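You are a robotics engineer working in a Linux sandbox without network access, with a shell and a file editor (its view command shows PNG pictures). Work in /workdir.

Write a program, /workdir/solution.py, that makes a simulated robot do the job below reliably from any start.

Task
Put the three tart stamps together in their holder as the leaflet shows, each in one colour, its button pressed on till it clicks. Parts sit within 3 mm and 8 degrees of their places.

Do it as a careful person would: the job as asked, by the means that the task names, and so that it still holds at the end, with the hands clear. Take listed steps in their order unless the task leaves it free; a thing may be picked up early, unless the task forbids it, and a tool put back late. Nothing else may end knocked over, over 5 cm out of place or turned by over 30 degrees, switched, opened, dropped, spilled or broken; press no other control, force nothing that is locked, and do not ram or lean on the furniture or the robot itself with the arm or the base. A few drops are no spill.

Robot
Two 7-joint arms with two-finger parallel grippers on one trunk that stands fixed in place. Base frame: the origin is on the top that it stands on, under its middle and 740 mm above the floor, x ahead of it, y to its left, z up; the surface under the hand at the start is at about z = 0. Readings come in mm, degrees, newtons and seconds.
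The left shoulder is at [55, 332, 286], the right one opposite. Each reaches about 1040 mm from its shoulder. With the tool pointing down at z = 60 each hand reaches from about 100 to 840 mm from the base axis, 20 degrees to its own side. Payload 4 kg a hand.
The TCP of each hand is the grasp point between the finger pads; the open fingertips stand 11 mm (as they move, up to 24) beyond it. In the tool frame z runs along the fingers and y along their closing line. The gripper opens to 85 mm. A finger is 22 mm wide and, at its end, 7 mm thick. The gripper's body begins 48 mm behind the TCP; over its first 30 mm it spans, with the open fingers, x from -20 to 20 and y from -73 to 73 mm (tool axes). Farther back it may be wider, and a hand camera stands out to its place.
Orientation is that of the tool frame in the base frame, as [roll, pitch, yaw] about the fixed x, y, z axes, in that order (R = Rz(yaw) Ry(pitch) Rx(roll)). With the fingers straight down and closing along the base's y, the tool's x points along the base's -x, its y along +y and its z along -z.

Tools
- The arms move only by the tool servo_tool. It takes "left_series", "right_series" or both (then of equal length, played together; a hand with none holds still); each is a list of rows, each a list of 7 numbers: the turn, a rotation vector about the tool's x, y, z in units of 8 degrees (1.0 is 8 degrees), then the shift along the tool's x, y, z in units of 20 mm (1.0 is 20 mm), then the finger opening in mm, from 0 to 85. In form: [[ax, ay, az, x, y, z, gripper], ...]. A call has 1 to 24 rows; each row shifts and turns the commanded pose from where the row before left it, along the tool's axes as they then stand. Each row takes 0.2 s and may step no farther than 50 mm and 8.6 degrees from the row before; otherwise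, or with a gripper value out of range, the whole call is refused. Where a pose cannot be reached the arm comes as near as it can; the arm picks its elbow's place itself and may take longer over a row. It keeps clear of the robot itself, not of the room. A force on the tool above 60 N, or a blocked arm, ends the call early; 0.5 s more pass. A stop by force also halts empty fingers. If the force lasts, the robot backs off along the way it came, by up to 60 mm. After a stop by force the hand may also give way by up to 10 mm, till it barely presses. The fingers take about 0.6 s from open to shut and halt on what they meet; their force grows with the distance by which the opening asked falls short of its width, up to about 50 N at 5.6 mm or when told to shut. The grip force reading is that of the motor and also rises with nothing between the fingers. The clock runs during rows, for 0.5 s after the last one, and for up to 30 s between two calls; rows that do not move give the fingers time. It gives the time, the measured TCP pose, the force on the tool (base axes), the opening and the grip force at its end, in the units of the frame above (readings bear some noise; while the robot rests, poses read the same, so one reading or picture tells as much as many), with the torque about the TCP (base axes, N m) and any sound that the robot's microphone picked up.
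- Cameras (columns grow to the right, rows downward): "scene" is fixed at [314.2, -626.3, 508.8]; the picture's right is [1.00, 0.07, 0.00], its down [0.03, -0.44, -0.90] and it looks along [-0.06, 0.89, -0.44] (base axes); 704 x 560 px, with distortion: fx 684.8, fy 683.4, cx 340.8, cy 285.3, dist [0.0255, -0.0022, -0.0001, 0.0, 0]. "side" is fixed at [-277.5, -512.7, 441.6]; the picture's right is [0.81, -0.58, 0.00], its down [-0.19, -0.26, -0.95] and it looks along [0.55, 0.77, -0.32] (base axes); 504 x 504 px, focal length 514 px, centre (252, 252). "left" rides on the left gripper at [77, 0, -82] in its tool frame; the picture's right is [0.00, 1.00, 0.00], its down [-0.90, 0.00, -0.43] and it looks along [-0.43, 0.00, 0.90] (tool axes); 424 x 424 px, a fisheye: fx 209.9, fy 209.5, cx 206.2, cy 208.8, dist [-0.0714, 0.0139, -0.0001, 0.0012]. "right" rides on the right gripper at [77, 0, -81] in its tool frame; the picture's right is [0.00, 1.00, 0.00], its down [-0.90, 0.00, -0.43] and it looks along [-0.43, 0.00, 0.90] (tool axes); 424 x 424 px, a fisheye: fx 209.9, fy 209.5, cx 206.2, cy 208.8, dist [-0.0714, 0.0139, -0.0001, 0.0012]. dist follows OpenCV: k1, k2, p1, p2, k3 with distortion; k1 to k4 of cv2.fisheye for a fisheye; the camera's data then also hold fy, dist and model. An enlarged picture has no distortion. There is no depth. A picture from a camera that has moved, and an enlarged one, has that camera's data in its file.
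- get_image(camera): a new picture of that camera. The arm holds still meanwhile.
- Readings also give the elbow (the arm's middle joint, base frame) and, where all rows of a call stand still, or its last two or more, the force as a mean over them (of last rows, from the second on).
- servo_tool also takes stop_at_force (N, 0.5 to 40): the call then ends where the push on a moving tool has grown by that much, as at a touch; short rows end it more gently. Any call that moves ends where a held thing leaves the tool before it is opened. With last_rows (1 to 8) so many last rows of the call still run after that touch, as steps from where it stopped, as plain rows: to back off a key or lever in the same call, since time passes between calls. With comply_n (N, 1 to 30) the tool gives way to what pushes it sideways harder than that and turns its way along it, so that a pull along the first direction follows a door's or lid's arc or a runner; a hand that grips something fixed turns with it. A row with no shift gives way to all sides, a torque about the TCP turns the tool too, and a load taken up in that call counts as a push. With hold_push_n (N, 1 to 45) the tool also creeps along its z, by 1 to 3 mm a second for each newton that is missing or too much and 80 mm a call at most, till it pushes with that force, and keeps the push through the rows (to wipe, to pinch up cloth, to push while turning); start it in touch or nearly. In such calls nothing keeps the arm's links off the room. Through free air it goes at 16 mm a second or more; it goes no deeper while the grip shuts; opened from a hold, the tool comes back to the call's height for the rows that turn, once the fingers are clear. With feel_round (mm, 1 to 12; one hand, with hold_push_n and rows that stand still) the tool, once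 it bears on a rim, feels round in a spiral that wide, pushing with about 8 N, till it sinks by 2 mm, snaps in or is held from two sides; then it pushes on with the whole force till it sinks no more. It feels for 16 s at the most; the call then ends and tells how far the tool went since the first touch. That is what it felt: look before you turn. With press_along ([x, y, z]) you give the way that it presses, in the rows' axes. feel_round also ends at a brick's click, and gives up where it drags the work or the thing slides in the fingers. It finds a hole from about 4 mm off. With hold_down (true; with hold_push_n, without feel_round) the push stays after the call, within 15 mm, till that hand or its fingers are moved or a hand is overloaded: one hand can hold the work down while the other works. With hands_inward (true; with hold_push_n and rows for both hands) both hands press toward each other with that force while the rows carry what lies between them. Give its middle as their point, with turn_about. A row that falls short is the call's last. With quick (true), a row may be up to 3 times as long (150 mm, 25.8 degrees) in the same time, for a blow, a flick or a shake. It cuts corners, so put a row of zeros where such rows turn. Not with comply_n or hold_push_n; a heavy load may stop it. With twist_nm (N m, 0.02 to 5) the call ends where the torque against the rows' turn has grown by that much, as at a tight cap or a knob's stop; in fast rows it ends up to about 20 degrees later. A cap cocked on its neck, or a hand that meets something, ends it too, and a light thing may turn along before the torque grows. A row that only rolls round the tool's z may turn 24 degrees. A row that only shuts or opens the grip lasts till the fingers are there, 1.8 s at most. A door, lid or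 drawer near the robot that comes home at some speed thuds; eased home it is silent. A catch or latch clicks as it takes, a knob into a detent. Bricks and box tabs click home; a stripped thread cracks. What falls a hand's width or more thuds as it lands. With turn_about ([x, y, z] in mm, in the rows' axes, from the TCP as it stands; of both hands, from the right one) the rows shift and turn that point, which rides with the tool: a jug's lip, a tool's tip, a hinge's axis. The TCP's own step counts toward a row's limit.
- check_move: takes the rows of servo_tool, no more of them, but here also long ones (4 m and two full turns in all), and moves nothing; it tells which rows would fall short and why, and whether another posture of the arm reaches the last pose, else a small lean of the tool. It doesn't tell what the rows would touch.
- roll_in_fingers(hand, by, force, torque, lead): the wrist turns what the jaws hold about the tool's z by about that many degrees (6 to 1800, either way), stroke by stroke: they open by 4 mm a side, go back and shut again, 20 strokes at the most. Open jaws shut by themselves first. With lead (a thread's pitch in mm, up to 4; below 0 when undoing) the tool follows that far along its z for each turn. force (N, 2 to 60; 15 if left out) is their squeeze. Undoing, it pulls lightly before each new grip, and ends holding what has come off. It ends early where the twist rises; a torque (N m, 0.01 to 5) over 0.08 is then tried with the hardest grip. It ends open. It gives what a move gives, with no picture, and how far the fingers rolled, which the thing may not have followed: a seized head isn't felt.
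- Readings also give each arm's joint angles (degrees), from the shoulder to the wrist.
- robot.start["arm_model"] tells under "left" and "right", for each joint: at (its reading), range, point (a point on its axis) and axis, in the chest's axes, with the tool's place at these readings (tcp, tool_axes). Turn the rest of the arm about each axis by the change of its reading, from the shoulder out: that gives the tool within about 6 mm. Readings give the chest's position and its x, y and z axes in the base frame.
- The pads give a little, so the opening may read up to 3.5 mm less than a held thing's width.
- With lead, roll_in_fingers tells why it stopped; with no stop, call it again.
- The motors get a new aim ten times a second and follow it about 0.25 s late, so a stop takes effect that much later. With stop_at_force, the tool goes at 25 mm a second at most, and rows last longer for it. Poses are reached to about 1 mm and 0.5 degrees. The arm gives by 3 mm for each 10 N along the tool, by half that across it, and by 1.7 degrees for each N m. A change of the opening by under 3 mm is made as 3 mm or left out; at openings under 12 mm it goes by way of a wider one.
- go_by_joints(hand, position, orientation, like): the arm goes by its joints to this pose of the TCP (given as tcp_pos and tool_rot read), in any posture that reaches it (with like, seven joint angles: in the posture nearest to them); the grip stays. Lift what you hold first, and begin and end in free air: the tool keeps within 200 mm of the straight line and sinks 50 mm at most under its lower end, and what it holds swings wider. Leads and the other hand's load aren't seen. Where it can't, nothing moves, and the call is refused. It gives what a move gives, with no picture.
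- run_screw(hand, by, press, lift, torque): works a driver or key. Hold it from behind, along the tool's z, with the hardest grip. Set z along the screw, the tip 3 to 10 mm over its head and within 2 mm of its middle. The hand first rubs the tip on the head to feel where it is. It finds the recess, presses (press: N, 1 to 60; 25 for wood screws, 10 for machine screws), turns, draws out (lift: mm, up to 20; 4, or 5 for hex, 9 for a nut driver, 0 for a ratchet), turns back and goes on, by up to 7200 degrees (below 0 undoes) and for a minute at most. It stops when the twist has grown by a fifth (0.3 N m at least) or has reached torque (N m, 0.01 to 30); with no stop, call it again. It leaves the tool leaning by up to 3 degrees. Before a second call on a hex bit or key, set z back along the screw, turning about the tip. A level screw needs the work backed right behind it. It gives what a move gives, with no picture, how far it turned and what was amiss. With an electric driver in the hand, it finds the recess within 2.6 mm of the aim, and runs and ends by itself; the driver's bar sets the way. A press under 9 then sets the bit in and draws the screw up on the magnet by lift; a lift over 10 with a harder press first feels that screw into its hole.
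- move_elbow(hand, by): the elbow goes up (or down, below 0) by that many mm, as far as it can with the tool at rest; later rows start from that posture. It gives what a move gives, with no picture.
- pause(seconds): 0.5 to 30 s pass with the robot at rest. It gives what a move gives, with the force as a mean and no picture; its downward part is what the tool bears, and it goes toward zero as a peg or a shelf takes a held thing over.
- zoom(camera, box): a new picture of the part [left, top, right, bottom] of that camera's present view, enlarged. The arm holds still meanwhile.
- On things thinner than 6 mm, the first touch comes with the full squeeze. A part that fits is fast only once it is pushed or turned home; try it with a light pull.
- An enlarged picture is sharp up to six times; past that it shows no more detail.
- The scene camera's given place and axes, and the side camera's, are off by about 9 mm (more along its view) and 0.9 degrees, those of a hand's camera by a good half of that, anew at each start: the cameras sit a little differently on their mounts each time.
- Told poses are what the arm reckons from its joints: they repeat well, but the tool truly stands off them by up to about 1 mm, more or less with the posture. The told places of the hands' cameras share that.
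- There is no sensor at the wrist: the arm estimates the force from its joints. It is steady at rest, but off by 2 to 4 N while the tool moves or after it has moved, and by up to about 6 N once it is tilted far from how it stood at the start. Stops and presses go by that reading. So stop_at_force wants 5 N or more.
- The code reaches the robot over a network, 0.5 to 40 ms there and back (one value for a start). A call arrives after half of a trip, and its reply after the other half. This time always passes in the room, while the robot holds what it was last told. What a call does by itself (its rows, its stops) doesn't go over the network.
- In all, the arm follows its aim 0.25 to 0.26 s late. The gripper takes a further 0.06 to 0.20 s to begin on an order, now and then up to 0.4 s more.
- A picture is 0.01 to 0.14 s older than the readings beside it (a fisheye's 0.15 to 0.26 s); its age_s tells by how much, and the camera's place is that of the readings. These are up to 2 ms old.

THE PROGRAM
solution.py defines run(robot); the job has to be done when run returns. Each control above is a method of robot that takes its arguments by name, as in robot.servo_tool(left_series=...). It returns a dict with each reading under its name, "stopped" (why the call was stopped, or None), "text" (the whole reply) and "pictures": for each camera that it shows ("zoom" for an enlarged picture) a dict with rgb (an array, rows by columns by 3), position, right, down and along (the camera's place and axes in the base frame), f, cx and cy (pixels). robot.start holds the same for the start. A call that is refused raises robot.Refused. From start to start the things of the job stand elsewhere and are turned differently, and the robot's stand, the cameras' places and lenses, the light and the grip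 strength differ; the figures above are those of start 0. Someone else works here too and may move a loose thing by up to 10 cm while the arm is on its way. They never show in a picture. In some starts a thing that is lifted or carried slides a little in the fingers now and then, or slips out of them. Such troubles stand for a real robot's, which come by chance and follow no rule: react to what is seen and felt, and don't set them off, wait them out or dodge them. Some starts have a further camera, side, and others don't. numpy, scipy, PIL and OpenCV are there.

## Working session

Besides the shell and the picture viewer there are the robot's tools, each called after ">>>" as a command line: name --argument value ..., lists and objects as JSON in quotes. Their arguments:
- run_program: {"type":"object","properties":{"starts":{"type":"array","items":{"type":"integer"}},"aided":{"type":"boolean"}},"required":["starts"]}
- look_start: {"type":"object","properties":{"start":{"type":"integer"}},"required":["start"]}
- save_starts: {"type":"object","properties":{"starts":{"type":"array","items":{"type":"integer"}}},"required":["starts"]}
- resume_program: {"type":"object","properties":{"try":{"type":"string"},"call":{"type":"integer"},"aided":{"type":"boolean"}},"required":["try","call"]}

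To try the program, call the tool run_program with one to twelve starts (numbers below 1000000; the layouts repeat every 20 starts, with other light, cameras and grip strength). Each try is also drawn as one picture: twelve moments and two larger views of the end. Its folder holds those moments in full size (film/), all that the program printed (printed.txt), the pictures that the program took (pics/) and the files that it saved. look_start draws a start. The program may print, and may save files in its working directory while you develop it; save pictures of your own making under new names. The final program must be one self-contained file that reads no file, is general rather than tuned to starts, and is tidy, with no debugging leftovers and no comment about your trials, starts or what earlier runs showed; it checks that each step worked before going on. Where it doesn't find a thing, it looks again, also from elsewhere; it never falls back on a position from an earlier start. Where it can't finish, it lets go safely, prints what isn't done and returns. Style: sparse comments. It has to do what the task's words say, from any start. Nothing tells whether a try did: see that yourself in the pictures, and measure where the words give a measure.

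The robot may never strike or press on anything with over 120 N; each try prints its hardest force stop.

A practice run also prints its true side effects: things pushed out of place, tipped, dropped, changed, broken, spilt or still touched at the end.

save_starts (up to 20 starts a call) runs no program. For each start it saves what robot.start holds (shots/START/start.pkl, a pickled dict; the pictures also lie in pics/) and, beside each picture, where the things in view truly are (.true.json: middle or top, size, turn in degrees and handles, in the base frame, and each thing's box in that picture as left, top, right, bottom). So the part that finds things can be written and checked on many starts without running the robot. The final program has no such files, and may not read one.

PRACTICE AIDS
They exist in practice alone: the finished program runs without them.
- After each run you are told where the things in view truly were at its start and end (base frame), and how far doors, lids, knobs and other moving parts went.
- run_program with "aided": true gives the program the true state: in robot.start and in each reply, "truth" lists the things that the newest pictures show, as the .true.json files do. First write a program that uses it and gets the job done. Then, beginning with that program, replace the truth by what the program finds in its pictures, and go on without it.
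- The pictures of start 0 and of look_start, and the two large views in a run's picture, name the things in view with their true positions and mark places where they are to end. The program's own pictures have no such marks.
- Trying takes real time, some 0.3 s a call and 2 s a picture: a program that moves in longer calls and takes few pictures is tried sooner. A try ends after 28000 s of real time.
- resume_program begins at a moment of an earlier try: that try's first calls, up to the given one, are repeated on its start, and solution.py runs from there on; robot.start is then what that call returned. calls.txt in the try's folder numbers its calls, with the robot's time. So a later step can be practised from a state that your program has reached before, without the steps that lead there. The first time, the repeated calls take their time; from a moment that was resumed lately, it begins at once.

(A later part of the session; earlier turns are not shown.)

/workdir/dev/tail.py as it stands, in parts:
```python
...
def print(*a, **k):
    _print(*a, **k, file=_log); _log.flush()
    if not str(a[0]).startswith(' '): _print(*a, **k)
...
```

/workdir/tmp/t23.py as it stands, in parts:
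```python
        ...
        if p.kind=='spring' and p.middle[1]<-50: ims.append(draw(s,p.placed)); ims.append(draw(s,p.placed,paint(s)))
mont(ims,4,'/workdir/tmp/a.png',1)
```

>>> run_program --starts '[100,101,102,103,104,105,106,107,108,109,110,111]' --aided false

```text
start 100: the program ran to its end; ended at 600 s after 501 calls; force stops 0; side effects: none; picture: runs/027_start100/film.png
truly, at the start (base frame, mm): yellow stamp plunger middle [226.0, 303.0, 34.0], turned -106.0 degrees; yellow stamp shell middle [151.0, 51.0, 17.0], turned 164.0 degrees; stamp spring middle [419.0, 256.0, 11.0], turned 87.0 degrees; green stamp plunger middle [319.0, 389.0, 34.0], turned 167.0 degrees; green stamp shell middle [330.0, -63.0, 17.0], turned -92.0 degrees; stamp spring middle [80.0, 60.0, 11.0], turned 15.0 degrees; orange stamp plunger middle [326.0, 109.0, 34.0], turned 176.0 degrees; orange stamp shell middle [402.0, -106.0, 17.0], turned -37.0 degrees; stamp spring middle [113.0, 132.0, 11.0], turned -28.0 degrees; yellow stamp button middle [159.0, 260.0, 10.0], turned 113.0 degrees; green stamp button middle [338.0, 196.0, 10.0], turned -6.0 degrees; orange stamp button middle [335.0, 53.0, 10.0], turned 125.0 degrees; tart stamp leaflet middle [560.0, 87.0, 133.0], turned -92.0 degrees; brass thumb nut middle [320.0, -147.0, 9.0], turned -90.0 degrees; bearing block middle [230.0, -154.0, 15.0], turned -90.0 degrees; brass thumb nut middle [320.0, -205.0, 9.0], turned -90.0 degrees
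truly, at the end (base frame, mm): yellow stamp plunger middle [250.0, 212.0, 46.0], turned -107.0 degrees; yellow stamp shell middle [250.0, 213.0, 33.0], turned 162.0 degrees; stamp spring middle [250.0, 68.0, 61.0], turned -173.0 degrees; green stamp plunger middle [250.0, 140.0, 46.0], turned -180.0 degrees; green stamp shell middle [250.0, 140.0, 33.0], turned -90.0 degrees; stamp spring middle [250.0, 140.0, 61.0], turned 15.0 degrees; orange stamp plunger middle [250.0, 69.0, 46.0], turned 150.0 degrees; orange stamp shell middle [250.0, 69.0, 33.0], turned -90.0 degrees; stamp spring middle [250.0, 213.0, 61.0], turned -30.0 degrees; yellow stamp button middle [250.0, 212.0, 83.0], turned 112.0 degrees; green stamp button middle [250.0, 140.0, 83.0], turned -8.0 degrees; orange stamp button middle [250.0, 69.0, 83.0], turned 124.0 degrees; bearing block middle [230.0, -154.0, 15.0], turned -90.0 degrees; brass thumb nut middle [320.0, -147.0, 9.0], turned -90.0 degrees; tart stamp leaflet middle [560.0, 87.0, 133.0], turned -92.0 degrees
All three stamps are put together.

start 101: the program ran to its end; ended at 628 s after 520 calls; force stops 0; side effects: none; picture: runs/027_start101/film.png
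truly, at the start (base frame, mm): yellow stamp plunger middle [282.0, 296.0, 34.0], turned 87.0 degrees; yellow stamp shell middle [461.0, -37.0, 17.0], turned -173.0 degrees; stamp spring middle [266.0, 370.0, 11.0], turned 0.0 degrees; green stamp plunger middle [188.0, 298.0, 34.0], turned 77.0 degrees; green stamp shell middle [423.0, 101.0, 17.0], turned -121.0 degrees; stamp spring middle [485.0, 32.0, 11.0], turned -67.0 degrees; orange stamp plunger middle [200.0, 180.0, 34.0], turned -50.0 degrees; orange stamp shell middle [376.0, -31.0, 17.0], turned 125.0 degrees; stamp spring middle [138.0, 104.0, 11.0], turned -161.0 degrees; yellow stamp button middle [176.0, 94.0, 10.0], turned 1.0 degrees; green stamp button middle [424.0, 189.0, 10.0], turned 87.0 degrees; orange stamp button middle [332.0, 415.0, 10.0], turned -2.0 degrees; tart stamp leaflet middle [611.0, 52.0, 133.0], turned -89.0 degrees; brass thumb nut middle [370.0, -147.0, 9.0], turned -90.0 degrees; bearing block middle [280.0, -154.0, 15.0], turned -90.0 degrees; brass thumb nut middle [370.0, -205.0, 9.0], turned -90.0 degrees
truly, at the end (base frame, mm): yellow stamp plunger middle [300.0, 213.0, 46.0], turned 89.0 degrees; yellow stamp shell middle [300.0, 213.0, 33.0], turned -153.0 degrees; stamp spring middle [301.0, 68.0, 61.0], turned 0.0 degrees; green stamp plunger middle [300.0, 140.0, 46.0], turned 90.0 degrees; green stamp shell middle [299.0, 140.0, 33.0], turned -90.0 degrees; stamp spring middle [300.0, 140.0, 61.0], turned 34.0 degrees; orange stamp plunger middle [300.0, 67.0, 46.0], turned -30.0 degrees; orange stamp shell middle [300.0, 68.0, 33.0], turned 150.0 degrees; stamp spring middle [300.0, 213.0, 61.0], turned 179.0 degrees; yellow stamp button middle [300.0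, 213.0, 83.0], turned 2.0 degrees; green stamp button middle [300.0, 140.0, 83.0], turned 87.0 degrees; orange stamp button middle [300.0, 67.0, 83.0], turned 18.0 degrees; bearing block middle [280.0, -154.0, 15.0], turned -90.0 degrees
All three stamps are put together.

start 102: the program ran to its end; ended at 574 s after 524 calls; force stops 0; side effects: none; picture: runs/027_start102/film.png
truly, at the start (base frame, mm): yellow stamp plunger middle [283.0, 379.0, 34.0], turned 110.0 degrees; yellow stamp shell middle [503.0, -67.0, 17.0], turned -140.0 degrees; stamp spring middle [365.0, 204.0, 11.0], turned -129.0 degrees; green stamp plunger middle [352.0, 337.0, 34.0], turned -165.0 degrees; green stamp shell middle [345.0, -40.0, 17.0], turned 120.0 degrees; stamp spring middle [443.0, 201.0, 11.0], turned 151.0 degrees; orange stamp plunger middle [180.0, 143.0, 34.0], turned 7.0 degrees; orange stamp shell middle [129.0, 64.0, 17.0], turned -55.0 degrees; stamp spring middle [270.0, -22.0, 11.0], turned -175.0 degrees; yellow stamp button middle [390.0, 150.0, 10.0], turned -33.0 degrees; green stamp button middle [450.0, 251.0, 10.0], turned 117.0 degrees; orange stamp button middle [206.0, 39.0, 10.0], turned -63.0 degrees; brass thumb nut middle [370.0, -147.0, 9.0], turned -90.0 degrees; bearing block middle [280.0, -154.0, 15.0], turned -90.0 degrees; brass thumb nut middle [370.0, -205.0, 9.0], turned -90.0 degrees; tart stamp leaflet middle [607.0, 255.0, 133.0], turned -92.0 degrees
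truly, at the end (base frame, mm): yellow stamp plunger middle [300.0, 211.0, 46.0], turned 110.0 degrees; yellow stamp shell middle [301.0, 212.0, 33.0], turned -120.0 degrees; stamp spring middle [300.0, 212.0, 61.0], turned -93.0 degrees; green stamp plunger middle [301.0, 139.0, 46.0], turned -180.0 degrees; green stamp shell middle [300.0, 140.0, 33.0], turned -180.0 degrees; stamp spring middle [300.0, 140.0, 61.0], turned 130.0 degrees; orange stamp plunger middle [300.0, 68.0, 46.0], turned 30.0 degrees; orange stamp shell middle [300.0, 68.0, 33.0], turned -30.0 degrees; stamp spring middle [300.0, 68.0, 61.0], turned -175.0 degrees; yellow stamp button middle [300.0, 211.0, 83.0], turned -33.0 degrees; green stamp button middle [301.0, 139.0, 83.0], turned 117.0 degrees; orange stamp button middle [300.0, 68.0, 83.0], turned -62.0 degrees; bearing block middle [280.0, -154.0, 15.0], turned -90.0 degrees
All three stamps are put together.

start 103: the program ran to its end; ended at 664 s after 545 calls; force stops 0; side effects: none; picture: runs/027_start103/film.png
truly, at the start (base frame, mm): yellow stamp plunger middle [155.0, 231.0, 34.0], turned -123.0 degrees; yellow stamp shell middle [197.0, 95.0, 17.0], turned -36.0 degrees; stamp spring middle [345.0, 64.0, 11.0], turned -21.0 degrees; green stamp plunger middle [396.0, 150.0, 34.0], turned 143.0 degrees; green stamp shell middle [409.0, 61.0, 17.0], turned 65.0 degrees; stamp spring middle [383.0, 230.0, 11.0], turned -19.0 degrees; orange stamp plunger middle [379.0, 361.0, 34.0], turned 117.0 degrees; orange stamp shell middle [173.0, -113.0, 17.0], turned 60.0 degrees; stamp spring middle [212.0, 28.0, 11.0], turned -157.0 degrees; yellow stamp button middle [453.0, -109.0, 10.0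], turned -109.0 degrees; green stamp button middle [235.0, 232.0, 10.0], turned 130.0 degrees; orange stamp button middle [434.0, -23.0, 10.0], turned -63.0 degrees; tart stamp leaflet middle [619.0, 90.0, 133.0], turned -90.0 degrees; brass thumb nut middle [370.0, -197.0, 9.0], turned -90.0 degrees; bearing block middle [280.0, -204.0, 15.0], turned -90.0 degrees; brass thumb nut middle [370.0, -255.0, 9.0], turned -90.0 degrees
truly, at the end (base frame, mm): yellow stamp plunger middle [300.0, 162.0, 46.0], turned -123.0 degrees; yellow stamp shell middle [300.0, 163.0, 33.0], turned -38.0 degrees; stamp spring middle [300.0, 163.0, 61.0], turned -22.0 degrees; green stamp plunger middle [301.0, 89.0, 46.0], turned 180.0 degrees; green stamp shell middle [301.0, 89.0, 33.0], turned -180.0 degrees; stamp spring middle [300.0, 19.0, 61.0], turned -21.0 degrees; orange stamp plunger middle [300.0, 18.0, 46.0], turned 150.0 degrees; orange stamp shell middle [300.0, 19.0, 33.0], turned 90.0 degrees; stamp spring middle [301.0, 89.0, 61.0], turned -158.0 degrees; yellow stamp button middle [300.0, 162.0, 83.0], turned -68.0 degrees; green stamp button middle [301.0, 89.0, 83.0], turned 130.0 degrees; orange stamp button middle [300.0, 18.0, 83.0], turned -63.0 degrees
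All three stamps are put together.

start 104: the program ran to its end; ended at 590 s after 491 calls; force stops 0; side effects: none; picture: runs/027_start104/film.png
truly, at the start (base frame, mm): yellow stamp plunger middle [393.0, 351.0, 34.0], turned -115.0 degrees; yellow stamp shell middle [288.0, 16.0, 17.0], turned -21.0 degrees; stamp spring middle [249.0, 370.0, 11.0], turned 13.0 degrees; green stamp plunger middle [184.0, 371.0, 34.0], turned 163.0 degrees; green stamp shell middle [193.0, 115.0, 17.0], turned -179.0 degrees; stamp spring middle [242.0, 215.0, 11.0], turned -118.0 degrees; orange stamp plunger middle [141.0, 194.0, 34.0], turned 136.0 degrees; orange stamp shell middle [464.0, 61.0, 17.0], turned -90.0 degrees; stamp spring middle [371.0, 270.0, 11.0], turned 2.0 degrees; yellow stamp button middle [350.0, -36.0, 10.0], turned 151.0 degrees; green stamp button middle [412.0, 260.0, 10.0], turned -77.0 degrees; orange stamp button middle [475.0, -20.0, 10.0], turned -36.0 degrees; tart stamp leaflet middle [619.0, 190.0, 133.0], turned -90.0 degrees; brass thumb nut middle [370.0, -97.0, 9.0], turned -90.0 degrees; bearing block middle [280.0, -104.0, 15.0], turned -90.0 degrees; brass thumb nut middle [370.0, -155.0, 9.0], turned -90.0 degrees
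truly, at the end (base frame, mm): yellow stamp plunger middle [300.0, 263.0, 46.0], turned -115.0 degrees; yellow stamp shell middle [300.0, 263.0, 33.0], turned -21.0 degrees; stamp spring middle [299.0, 119.0, 61.0], turned 13.0 degrees; green stamp plunger middle [300.0, 189.0, 46.0], turned 180.0 degrees; green stamp shell middle [300.0, 190.0, 33.0], turned -180.0 degrees; stamp spring middle [300.0, 263.0, 61.0], turned -99.0 degrees; orange stamp plunger middle [300.0, 118.0, 46.0], turned 150.0 degrees; orange stamp shell middle [300.0, 118.0, 33.0], turned -150.0 degrees; stamp spring middle [300.0, 190.0, 61.0], turned 22.0 degrees; yellow stamp button middle [300.0, 263.0, 83.0], turned 151.0 degrees; green stamp button middle [300.0, 189.0, 83.0], turned -77.0 degrees; orange stamp button middle [300.0, 118.0, 83.0], turned -17.0 degrees; bearing block middle [280.0, -104.0, 15.0], turned -90.0 degrees; brass thumb nut middle [370.0, -97.0, 9.0], turned -90.0 degrees; bearing block middle [280.0, -156.0, 15.0], turned -90.0 degrees
All three stamps are put together.

start 105: the program ran to its end; ended at 720 s after 646 calls; force stops 0; side effects: none; picture: runs/027_start105/film.png
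truly, at the start (base frame, mm): yellow stamp plunger middle [413.0, 393.0, 34.0], turned -7.0 degrees; yellow stamp shell middle [527.0, -108.0, 17.0], turned -88.0 degrees; stamp spring middle [374.0, 210.0, 11.0], turned -160.0 degrees; green stamp plunger middle [172.0, 213.0, 34.0], turned -125.0 degrees; green stamp shell middle [196.0, 34.0, 17.0], turned -30.0 degrees; stamp spring middle [467.0, 95.0, 11.0], turned -80.0 degrees; orange stamp plunger middle [396.0, 322.0, 34.0], turned 23.0 degrees; orange stamp shell middle [386.0, -23.0, 17.0], turned -148.0 degrees; stamp spring middle [398.0, 51.0, 11.0], turned -106.0 degrees; yellow stamp button middle [439.0, 201.0, 10.0], turned -80.0 degrees; green stamp button middle [454.0, 331.0, 10.0], turned -77.0 degrees; orange stamp button middle [401.0, 148.0, 10.0], turned 86.0 degrees; tart stamp leaflet middle [614.0, 175.0, 133.0], turned -87.0 degrees; brass thumb nut middle [370.0, -147.0, 9.0], turned -90.0 degrees; bearing block middle [280.0, -154.0, 15.0], turned -90.0 degrees; brass thumb nut middle [370.0, -205.0, 9.0], turned -90.0 degrees
truly, at the end (base frame, mm): yellow stamp plunger middle [300.0, 213.0, 46.0], turned -45.0 degrees; yellow stamp shell middle [300.0, 213.0, 33.0], turned 31.0 degrees; stamp spring middle [300.0, 213.0, 61.0], turned -79.0 degrees; green stamp plunger middle [300.0, 140.0, 46.0], turned -90.0 degrees; green stamp shell middle [300.0, 141.0, 33.0], turned 0.0 degrees; stamp spring middle [300.0, 68.0, 61.0], turned 20.0 degrees; orange stamp plunger middle [300.0, 68.0, 46.0], turned -30.0 degrees; orange stamp shell middle [300.0, 68.0, 33.0], turned -150.0 degrees; stamp spring middle [300.0, 141.0, 61.0], turned -105.0 degrees; yellow stamp button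 middle [300.0, 213.0, 83.0], turned -80.0 degrees; green stamp button middle [300.0, 140.0, 83.0], turned -97.0 degrees; orange stamp button middle [300.0, 68.0, 83.0], turned 86.0 degrees; bearing block middle [280.0, -154.0, 15.0], turned -90.0 degrees
All three stamps are put together.

start 106: the program ran to its end; ended at 602 s after 502 calls; force stops 0; side effects: none; picture: runs/027_start106/film.png
truly, at the start (base frame, mm): yellow stamp plunger middle [298.0, 17.0, 34.0], turned -15.0 degrees; yellow stamp shell middle [461.0, 263.0, 17.0], turned -147.0 degrees; stamp spring middle [381.0, 96.0, 11.0], turned 166.0 degrees; green stamp plunger middle [293.0, 444.0, 34.0], turned 116.0 degrees; green stamp shell middle [427.0, 71.0, 17.0], turned 92.0 degrees; stamp spring middle [393.0, 227.0, 11.0], turned -82.0 degrees; orange stamp plunger middle [202.0, 244.0, 34.0], turned -35.0 degrees; orange stamp shell middle [157.0, 163.0, 17.0], turned -151.0 degrees; stamp spring middle [487.0, 182.0, 11.0], turned 47.0 degrees; yellow stamp button middle [88.0, 116.0, 10.0], turned 34.0 degrees; green stamp button middle [436.0, -14.0, 10.0], turned -38.0 degrees; orange stamp button middle [385.0, 333.0, 10.0], turned -27.0 degrees; brass thumb nut middle [370.0, -97.0, 9.0], turned -90.0 degrees; bearing block middle [280.0, -104.0, 15.0], turned -90.0 degrees; brass thumb nut middle [370.0, -155.0, 9.0], turned -90.0 degrees; bearing block middle [280.0, -156.0, 15.0], turned -90.0 degrees
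truly, at the end (base frame, mm): yellow stamp plunger middle [300.0, 262.0, 46.0], turned -14.0 degrees; yellow stamp shell middle [300.0, 262.0, 33.0], turned -65.0 degrees; stamp spring middle [301.0, 190.0, 61.0], turned 165.0 degrees; green stamp plunger middle [300.0, 190.0, 46.0], turned 180.0 degrees; green stamp shell middle [300.0, 190.0, 33.0], turned 90.0 degrees; stamp spring middle [300.0, 262.0, 61.0], turned -81.0 degrees; orange stamp plunger middle [300.0, 118.0, 46.0], turned -30.0 degrees; orange stamp shell middle [300.0, 118.0, 33.0], turned -150.0 degrees; stamp spring middle [300.0, 118.0, 61.0], turned 129.0 degrees; yellow stamp button middle [300.0, 262.0, 83.0], turned 34.0 degrees; green stamp button middle [300.0, 190.0, 83.0], turned -37.0 degrees; orange stamp button middle [300.0, 118.0, 83.0], turned -8.0 degrees; bearing block middle [280.0, -104.0, 15.0], turned -90.0 degrees; brass thumb nut middle [370.0, -97.0, 9.0], turned -90.0 degrees; bearing block middle [280.0, -156.0, 15.0], turned -90.0 degrees
All three stamps are put together.

start 107: the program ran to its end; ended at 607 s after 498 calls; force stops 0; side effects: none; picture: runs/027_start107/film.png
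truly, at the start (base frame, mm): yellow stamp plunger middle [212.0, 185.0, 34.0], turned 86.0 degrees; yellow stamp shell middle [383.0, 128.0, 17.0], turned 1.0 degrees; stamp spring middle [158.0, 312.0, 11.0], turned -135.0 degrees; green stamp plunger middle [312.0, 314.0, 34.0], turned 106.0 degrees; green stamp shell middle [382.0, -46.0, 17.0], turned 21.0 degrees; stamp spring middle [161.0, 194.0, 11.0], turned -12.0 degrees; orange stamp plunger middle [382.0, 246.0, 34.0], turned -61.0 degrees; orange stamp shell middle [387.0, 58.0, 17.0], turned -38.0 degrees; stamp spring middle [447.0, 67.0, 11.0], turned -100.0 degrees; yellow stamp button middle [215.0, 105.0, 10.0], turned 28.0 degrees; green stamp button middle [117.0, 130.0, 10.0], turned -102.0 degrees; orange stamp button middle [117.0, -21.0, 10.0], turned 100.0 degrees; tart stamp leaflet middle [614.0, 215.0, 133.0], turned -90.0 degrees; brass thumb nut middle [370.0, -147.0, 9.0], turned -90.0 degrees; bearing block middle [280.0, -154.0, 15.0], turned -90.0 degrees; brass thumb nut middle [370.0, -205.0, 9.0], turned -90.0 degrees
truly, at the end (base frame, mm): yellow stamp plunger middle [301.0, 212.0, 46.0], turned 88.0 degrees; yellow stamp shell middle [301.0, 212.0, 33.0], turned -1.0 degrees; stamp spring middle [300.0, 68.0, 61.0], turned -155.0 degrees; green stamp plunger middle [301.0, 140.0, 46.0], turned 90.0 degrees; green stamp shell middle [301.0, 141.0, 33.0], turned 0.0 degrees; stamp spring middle [301.0, 213.0, 61.0], turned -11.0 degrees; orange stamp plunger middle [300.0, 67.0, 46.0], turned -90.0 degrees; orange stamp shell middle [300.0, 68.0, 33.0], turned 30.0 degrees; stamp spring middle [300.0, 141.0, 61.0], turned -81.0 degrees; yellow stamp button middle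 [301.0, 212.0, 83.0], turned 29.0 degrees; green stamp button middle [301.0, 140.0, 83.0], turned -103.0 degrees; orange stamp button middle [300.0, 67.0, 83.0], turned 100.0 degrees; bearing block middle [280.0, -154.0, 15.0], turned -90.0 degrees
All three stamps are put together.

start 108: the program ran to its end; ended at 576 s after 494 calls; force stops 0; side effects: none; picture: runs/027_start108/film.png
truly, at the start (base frame, mm): yellow stamp plunger middle [225.0, 207.0, 34.0], turned 111.0 degrees; yellow stamp shell middle [392.0, 30.0, 17.0], turned -107.0 degrees; stamp spring middle [260.0, 283.0, 11.0], turned 41.0 degrees; green stamp plunger middle [173.0, 60.0, 34.0], turned -87.0 degrees; green stamp shell middle [431.0, 106.0, 17.0], turned 169.0 degrees; stamp spring middle [383.0, 199.0, 11.0], turned 128.0 degrees; orange stamp plunger middle [136.0, 251.0, 34.0], turned 66.0 degrees; orange stamp shell middle [203.0, -34.0, 17.0], turned -179.0 degrees; stamp spring middle [335.0, 286.0, 11.0], turned 130.0 degrees; yellow stamp button middle [379.0, 313.0, 10.0], turned -120.0 degrees; green stamp button middle [203.0, 306.0, 10.0], turned 151.0 degrees; orange stamp button middle [322.0, 411.0, 10.0], turned -124.0 degrees; tart stamp leaflet middle [594.0, 148.0, 133.0], turned -89.0 degrees; brass thumb nut middle [370.0, -147.0, 9.0], turned -90.0 degrees; bearing block middle [280.0, -154.0, 15.0], turned -90.0 degrees; brass thumb nut middle [370.0, -205.0, 9.0], turned -90.0 degrees
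truly, at the end (base frame, mm): yellow stamp plunger middle [300.0, 211.0, 46.0], turned 112.0 degrees; yellow stamp shell middle [301.0, 211.0, 33.0], turned -107.0 degrees; stamp spring middle [301.0, 140.0, 61.0], turned 1.0 degrees; green stamp plunger middle [301.0, 139.0, 46.0], turned -90.0 degrees; green stamp shell middle [301.0, 140.0, 33.0], turned 90.0 degrees; stamp spring middle [301.0, 211.0, 61.0], turned 128.0 degrees; orange stamp plunger middle [300.0, 68.0, 46.0], turned 90.0 degrees; orange stamp shell middle [301.0, 68.0, 33.0], turned 151.0 degrees; stamp spring middle [301.0, 68.0, 61.0], turned 133.0 degrees; yellow stamp button middle [300.0, 211.0, 83.0], turned -120.0 degrees; green stamp button middle [301.0, 139.0, 83.0], turned 152.0 degrees; orange stamp button middle [300.0, 68.0, 83.0], turned -104.0 degrees; bearing block middle [280.0, -154.0, 15.0], turned -90.0 degrees
All three stamps are put together.

start 109: the program ran to its end; ended at 634 s after 528 calls; force stops 0; side effects: none; picture: runs/027_start109/film.png
truly, at the start (base frame, mm): yellow stamp plunger middle [339.0, 251.0, 34.0], turned -28.0 degrees; yellow stamp shell middle [129.0, 198.0, 17.0], turned 129.0 degrees; stamp spring middle [422.0, 420.0, 11.0], turned 109.0 degrees; green stamp plunger middle [404.0, 132.0, 34.0], turned -172.0 degrees; green stamp shell middle [347.0, 58.0, 17.0], turned -68.0 degrees; stamp spring middle [378.0, 486.0, 11.0], turned 162.0 degrees; orange stamp plunger middle [343.0, 370.0, 34.0], turned 3.0 degrees; orange stamp shell middle [125.0, 118.0, 17.0], turned -2.0 degrees; stamp spring middle [432.0, 272.0, 11.0], turned 35.0 degrees; yellow stamp button middle [347.0, 154.0, 10.0],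 turned 170.0 degrees; green stamp button middle [143.0, 18.0, 10.0], turned -86.0 degrees; orange stamp button middle [333.0, -36.0, 10.0], turned -144.0 degrees; brass thumb nut middle [320.0, -97.0, 9.0], turned -90.0 degrees; tart stamp leaflet middle [574.0, 162.0, 133.0], turned -90.0 degrees; brass thumb nut middle [320.0, -155.0, 9.0], turned -90.0 degrees; bearing block middle [230.0, -104.0, 15.0], turned -90.0 degrees
truly, at the end (base frame, mm): yellow stamp plunger middle [250.0, 263.0, 46.0], turned -25.0 degrees; yellow stamp shell middle [250.0, 263.0, 33.0], turned 129.0 degrees; stamp spring middle [250.0, 190.0, 61.0], turned 89.0 degrees; green stamp plunger middle [250.0, 190.0, 46.0], turned 180.0 degrees; green stamp shell middle [250.0, 190.0, 33.0], turned -90.0 degrees; stamp spring middle [250.0, 118.0, 61.0], turned -178.0 degrees; orange stamp plunger middle [250.0, 118.0, 46.0], turned -30.0 degrees; orange stamp shell middle [250.0, 118.0, 33.0], turned -30.0 degrees; stamp spring middle [251.0, 263.0, 61.0], turned 34.0 degrees; yellow stamp button middle [250.0, 263.0, 83.0], turned 170.0 degrees; green stamp button middle [250.0, 190.0, 83.0], turned -70.0 degrees; orange stamp button middle [250.0, 118.0, 83.0], turned -144.0 degrees; bearing block middle [230.0, -104.0, 15.0], turned -90.0 degrees; brass thumb nut middle [320.0, -97.0, 9.0], turned -90.0 degrees; bearing block middle [230.0, -156.0, 15.0], turned -90.0 degrees; brass thumb nut middle [320.0, -155.0, 9.0], turned -90.0 degrees
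Trouble: there is no free way for the hand
Trouble: the green button is not where it was
All three stamps are put together.

start 110: the program ran to its end; ended at 690 s after 566 calls; force stops 0; side effects: none; picture: runs/027_start110/film.png
truly, at the start (base frame, mm): yellow stamp plunger middle [401.0, 276.0, 34.0], turned 62.0 degrees; yellow stamp shell middle [368.0, -126.0, 17.0], turned 98.0 degrees; stamp spring middle [345.0, 310.0, 11.0], turned -150.0 degrees; green stamp plunger middle [397.0, 358.0, 34.0], turned -2.0 degrees; green stamp shell middle [398.0, -13.0, 17.0], turned 20.0 degrees; stamp spring middle [349.0, 116.0, 11.0], turned 48.0 degrees; orange stamp plunger middle [269.0, 261.0, 34.0], turned -104.0 degrees; orange stamp shell middle [149.0, 104.0, 17.0], turned 109.0 degrees; stamp spring middle [303.0, -119.0, 11.0], turned 64.0 degrees; yellow stamp button middle [168.0, 221.0, 10.0], turned 160.0 degrees; green stamp button middle [345.0, 250.0, 10.0], turned -176.0 degrees; orange stamp button middle [86.0, -3.0, 10.0], turned -72.0 degrees; tart stamp leaflet middle [569.0, 90.0, 133.0], turned -90.0 degrees; brass thumb nut middle [320.0, -197.0, 9.0], turned -90.0 degrees; bearing block middle [230.0, -204.0, 15.0], turned -90.0 degrees; brass thumb nut middle [320.0, -255.0, 9.0], turned -90.0 degrees
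truly, at the end (base frame, mm): yellow stamp plunger middle [249.0, 162.0, 46.0], turned 61.0 degrees; yellow stamp shell middle [250.0, 162.0, 33.0], turned 89.0 degrees; stamp spring middle [250.0, 18.0, 61.0], turned -131.0 degrees; green stamp plunger middle [250.0, 90.0, 46.0], turned 90.0 degrees; green stamp shell middle [250.0, 90.0, 33.0], turned 90.0 degrees; stamp spring middle [250.0, 162.0, 61.0], turned 47.0 degrees; orange stamp plunger middle [250.0, 18.0, 46.0], turned -90.0 degrees; orange stamp shell middle [250.0, 18.0, 33.0], turned 151.0 degrees; stamp spring middle [251.0, 90.0, 61.0], turned 65.0 degrees; yellow stamp button middle [249.0, 162.0, 83.0], turned 163.0 degrees; green stamp button middle [250.0, 90.0, 83.0], turned -175.0 degrees; orange stamp button middle [250.0, 18.0, 83.0], turned -71.0 degrees
Trouble: the green shell is not where it was
Trouble: the part slipped from the fingers
All three stamps are put together.

start 111: the program ran to its end; ended at 589 s after 485 calls; force stops 0; side effects: none; picture: runs/027_start111/film.png
truly, at the start (base frame, mm): yellow stamp plunger middle [266.0, 292.0, 34.0], turned 67.0 degrees; yellow stamp shell middle [195.0, -91.0, 17.0], turned -37.0 degrees; stamp spring middle [328.0, 388.0, 11.0], turned -51.0 degrees; green stamp plunger middle [152.0, 135.0, 34.0], turned -61.0 degrees; green stamp shell middle [344.0, 115.0, 17.0], turned 0.0 degrees; stamp spring middle [332.0, 214.0, 11.0], turned 158.0 degrees; orange stamp plunger middle [383.0, 232.0, 34.0], turned 7.0 degrees; orange stamp shell middle [102.0, 49.0, 17.0], turned 129.0 degrees; stamp spring middle [214.0, 313.0, 11.0], turned -142.0 degrees; yellow stamp button middle [364.0,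 -137.0, 10.0], turned -36.0 degrees; green stamp button middle [331.0, 55.0, 10.0], turned 150.0 degrees; orange stamp button middle [417.0, 38.0, 10.0], turned -170.0 degrees; tart stamp leaflet middle [569.0, 90.0, 133.0], turned -90.0 degrees; brass thumb nut middle [320.0, -197.0, 9.0], turned -90.0 degrees; bearing block middle [230.0, -204.0, 15.0], turned -90.0 degrees; brass thumb nut middle [320.0, -255.0, 9.0], turned -90.0 degrees
truly, at the end (base frame, mm): yellow stamp plunger middle [250.0, 163.0, 46.0], turned 67.0 degrees; yellow stamp shell middle [250.0, 163.0, 33.0], turned -37.0 degrees; stamp spring middle [249.0, 19.0, 61.0], turned -53.0 degrees; green stamp plunger middle [250.0, 90.0, 46.0], turned -90.0 degrees; green stamp shell middle [249.0, 90.0, 33.0], turned 0.0 degrees; stamp spring middle [249.0, 163.0, 61.0], turned 178.0 degrees; orange stamp plunger middle [250.0, 18.0, 46.0], turned -30.0 degrees; orange stamp shell middle [249.0, 19.0, 33.0], turned -151.0 degrees; stamp spring middle [249.0, 90.0, 61.0], turned -143.0 degrees; yellow stamp button middle [250.0, 163.0, 83.0], turned -35.0 degrees; green stamp button middle [250.0, 90.0, 83.0], turned 150.0 degrees; orange stamp button middle [250.0, 18.0, 83.0], turned -69.0 degrees
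All three stamps are put together.
```

View /workdir/runs/027_start110/film.png

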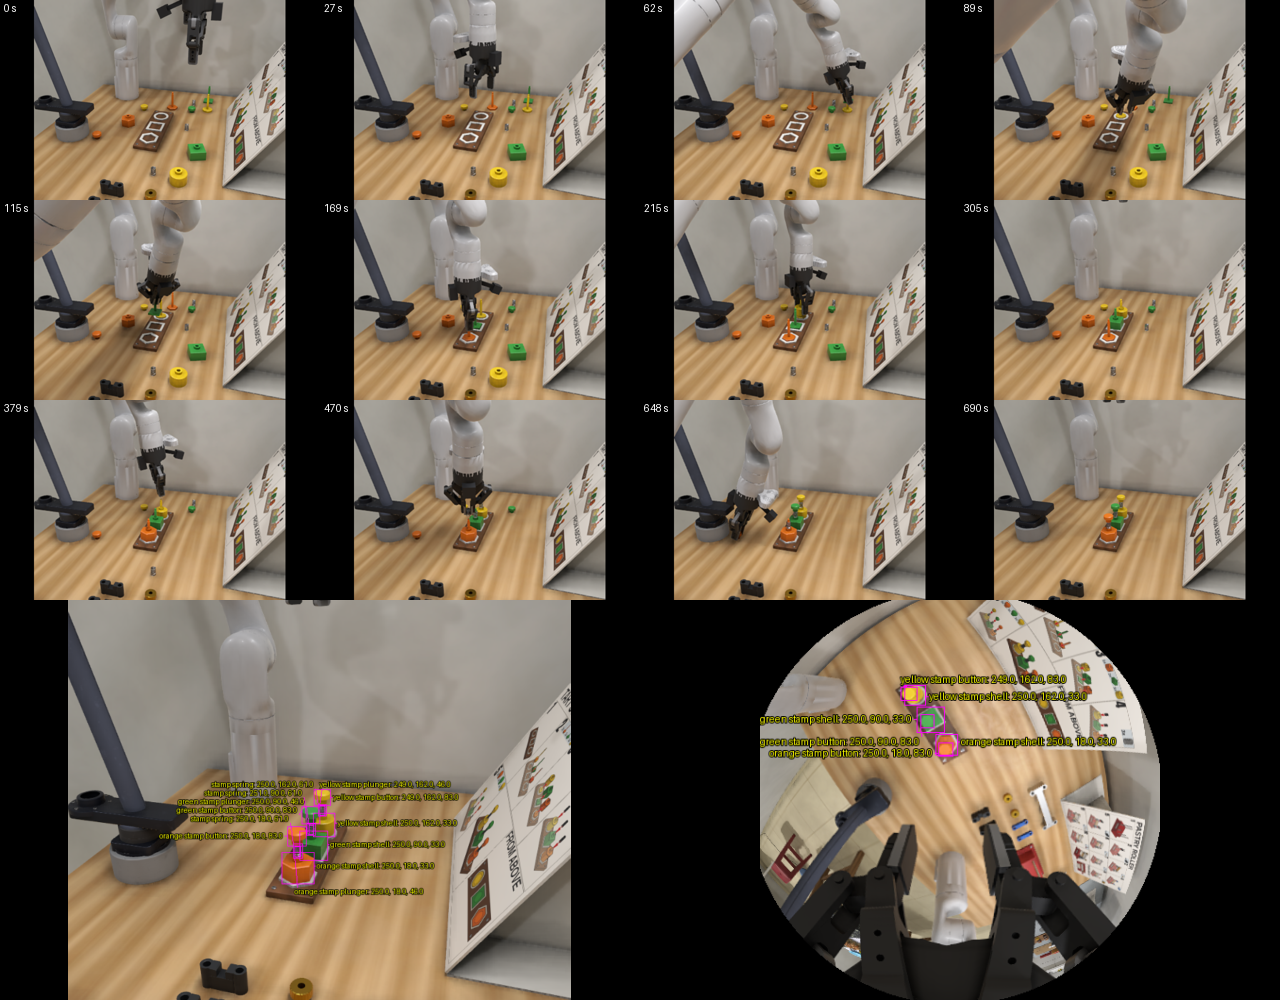

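```bash
cd /workdir && ls runs/027_start110 && cat runs/027_start110/printed.txt && grep -n -i -E "left the tool|thud|heard" runs/027_start110/calls.txt | cut -c1-200 | head -20; head -5 runs/027_start110/calls.txt | cut -c1-200; ls runs/027_start110/pics | wc -l
```

```text
calls.txt
film
film.png
pics
printed.txt
solution.py
Trouble: the green shell is not where it was
Trouble: the part slipped from the fingers
All three stamps are put together.
1 4.6 s go_by_joints
2 4.7 s check_move
3 9.0 s servo_tool
4 9.0 s zoom
5 9.0 s zoom
236
```

```bash
cd /workdir && ls runs/027_start110/pics | head -8; python3 - <<'EOF'
import json,glob
for run in ('027_start110','027_start109'):
    print(run)
    fs=sorted(glob.glob(f'/workdir/runs/{run}/pics/*.json'))
    d=json.load(open(fs[20])); print({k:v for k,v in d.items()})
    print(len(fs))
    print(' '.join(f"{f.split('/')[-1][:3]}:{[round(x) for x in json.load(open(f))['position']]}".replace(' ','') for f in fs[15:]))
EOF
```

```text
000_left.json
000_left.png
000_right.json
000_right.png
000_scene.json
000_scene.png
000_side.json
000_side.png
027_start110
{'position': [378.3, 261.1, 232.9], 'right': [0.4993, -0.8664, 0.0001], 'down': [-0.8626, -0.497, 0.0942], 'along': [-0.0816, -0.047, -0.9955], 'f': 426.5, 'cx': 223.1, 'cy': 340.3, 'age_s': 0.221}
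118
031:[202,111,231] 034:[267,154,240] 038:[265,98,232] 041:[290,79,291] 053:[223,146,236] 056:[378,261,233] 060:[435,296,206] 070:[436,296,159] 076:[285,181,190] 077:[285,181,190] 085:[224,146,236] 092:[291,26,242] 095:[341,325,240] 099:[414,368,213] 109:[414,368,164] 116:[240,104,195] 117:[240,104,195] 125:[289,27,241] 136:[288,38,213] 139:[310,272,230] 142:[343,281,182] 148:[344,281,138] 154:[317,56,169] 155:[317,56,169] 166:[287,39,213] 173:[280,191,213] 176:[398,-97,213] 179:[424,-72,143] 188:[423,-71,110] 195:[304,217,184] 196:[304,217,184] 208:[281,191,213] 214:[251,165,203] 218:[374,58,204] 221:[367,74,131] 226:[412,-13,374] 229:[418,192,205] 232:[290,-14,229] 235:[289,134,229] 238:[418,-73,206] 245:[251,18,236] 248:[351,31,238] 251:[435,66,175] 258:[435,66,137] 263:[250,109,211] 264:[250,109,211] 276:[250,17,240] 286:[251,60,212] 289:[179,136,213] 292:[200,162,143] 301:[200,162,110] 306:[247,94,183] 307:[248,94,183] 319:[248,60,212] 325:[256,166,251] 328:[355,120,227] 332:[400,146,149] 340:[400,147,123] 345:[302,191,223] 357:[258,165,250] 363:[230,162,235] 367:[283,-46,195] 370:[279,-30,120] 378:[279,-29,95] 383:[225,179,197] 395:[230,161,235] 401:[260,-8,248] 405:[344,279,234] 408:[345,349,158] 416:[345,350,132] 421:[236,55,234] 431:[258,-7,250] 437:[247,168,273] 440:[167,228,226] 443:[140,272,146] 452:[140,272,122] 461:[246,243,360] 464:[235,93,209] 467:[303,210,209] 470:[31,209,209] 474:[235,327,208] 480:[257,164,273] 483:[174,212,225] 486:[224,225,146] 494:[224,225,123] 500:[308,177,218] 501:[308,177,218] 518:[256,164,273] 524:[246,96,273] 528:[341,257,226] 531:[315,301,146] 539:[316,302,122] 544:[221,141,217] 545:[221,141,217] 561:[246,95,273] 567:[356,18,243] 570:[195,-2,181] 573:[192,-3,103] 582:[194,-2,79] 587:[357,19,175] 588:[357,19,175] 595:[355,20,161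] 611:[356,19,242]
027_start109
{'position': [345.2, 254.2, 234.7], 'right': [0.2592, -0.9659, -0.0008], 'down': [-0.9311, -0.2501, 0.2654], 'along': [-0.2565, -0.068, -0.9641], 'f': 434.9, 'cx': 210.8, 'cy': 353.7, 'age_s': 0.176}
110
031:[206,210,231] 034:[271,252,240] 038:[269,196,232] 041:[295,176,291] 048:[257,265,227] 051:[345,254,235] 055:[395,267,195] 065:[396,267,151] 071:[306,278,182] 072:[306,278,182] 082:[257,264,228] 089:[206,250,198] 092:[351,187,220] 096:[339,197,169] 105:[338,197,123] 111:[193,262,154] 112:[193,262,154] 124:[204,248,198] 131:[222,104,236] 135:[329,347,233] 138:[362,404,206] 147:[364,404,158] 155:[287,136,188] 156:[287,136,188] 167:[223,103,236] 174:[280,291,212] 177:[159,228,214] 180:[184,252,143] 189:[184,253,110] 195:[304,315,184] 196:[304,316,184] 209:[280,292,213] 215:[251,231,213] 218:[331,100,214] 222:[319,130,143] 228:[319,130,110] 234:[249,266,185] 235:[249,266,185] 247:[250,231,214] 253:[250,159,214] 256:[105,156,214] 260:[89,186,144] 266:[89,186,110] 271:[250,193,184] 272:[250,193,184] 282:[250,160,212] 289:[192,242,242] 295:[190,247,241] 298:[361,256,240] 302:[448,276,165] 307:[448,276,139] 312:[266,267,242] 325:[191,247,241] 334:[194,164,240] 337:[371,368,239] 340:[434,432,164] 348:[434,433,138] 354:[264,197,240] 367:[194,163,240] 373:[260,14,244] 376:[347,368,241] 379:[378,480,167] 388:[376,479,140] 394:[251,111,241] 404:[260,16,244] 414:[254,269,273] 417:[351,160,226] 420:[376,205,146] 428:[376,204,121] 434:[279,313,217] 435:[279,313,217] 449:[254,269,272] 455:[302,244,258] 459:[195,73,196] 462:[207,84,119] 466:[214,45,360] 469:[200,42,207] 472:[268,-75,206] 475:[250,-7,206] 478:[283,-74,230] 484:[314,231,257] 488:[198,-37,195] 491:[212,-28,118] 496:[212,-29,94] 501:[327,240,189] 502:[327,240,189] 518:[313,232,258] 524:[287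,140,268] 527:[370,-12,211] 530:[400,2,132] 535:[400,3,109] 541:[317,158,205] 542:[317,158,205] 549:[318,158,191] 573:[287,139,268]
```

```bash
cd /workdir && cat > tmp/sheet.py <<'EOF'
import sys,glob,cv2,numpy as np
run=sys.argv[1]; lo,hi=int(sys.argv[2]),int(sys.argv[3]); cols=int(sys.argv[4]) if len(sys.argv)>4 else 4; S=int(sys.argv[5]) if len(sys.argv)>5 else 300
fs=[f for f in sorted(glob.glob(f'/workdir/runs/{run}/pics/*.png')) if lo<=int(f.split('/')[-1].split('_')[0])<=hi]
ims=[]
for f in fs:
    im=cv2.imread(f); k=S/max(im.shape[:2]); im=cv2.resize(im,None,fx=k,fy=k,interpolation=cv2.INTER_AREA)
    c=np.zeros((S,S,3),np.uint8); c[:im.shape[0],:im.shape[1]]=im[:S,:S]; cv2.putText(c,f.split('/')[-1][:4],(3,16),0,.55,(255,255,255),2); ims.append(c)
while len(ims)%cols: ims.append(ims[0]*0)
cv2.imwrite('/workdir/tmp/a.png',np.vstack([np.hstack(ims[i:i+cols]) for i in range(0,len(ims),cols)]))
EOF
python3 tmp/sheet.py 027_start110 437 524 5 250; sed -n 395,440p runs/027_start110/calls.txt | tr '\n' ';'
```

```text
395 487.0 s zoom;396 487.2 s check_move;397 489.1 s servo_tool;398 489.1 s zoom;399 491.6 s servo_tool;400 493.4 s servo_tool;401 493.4 s zoom;402 494.4 s servo_tool;403 496.1 s servo_tool;404 497.4 s servo_tool;405 498.7 s servo_tool;406 500.1 s servo_tool;407 501.4 s servo_tool;408 502.9 s servo_tool;409 502.9 s zoom;410 503.0 s check_move;411 503.1 s check_move;412 504.3 s servo_tool;413 504.9 s servo_tool;414 506.6 s servo_tool;415 508.7 s servo_tool;416 508.8 s check_move;417 512.7 s servo_tool;418 512.7 s zoom;419 513.1 s check_move;420 515.5 s servo_tool;421 515.5 s zoom;422 515.6 s check_move;423 518.3 s servo_tool;424 518.3 s zoom;425 518.4 s check_move;426 520.9 s servo_tool;427 521.0 s zoom;428 521.1 s check_move;429 523.8 s servo_tool;430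 523.8 s zoom;431 529.5 s check_move;432 529.6 s check_move;433 529.6 s check_move;434 529.6 s check_move;435 534.0 s servo_tool;436 534.0 s zoom;437 534.1 s check_move;438 536.0 s servo_tool;439 536.0 s zoom;440 538.6 s servo_tool;
```

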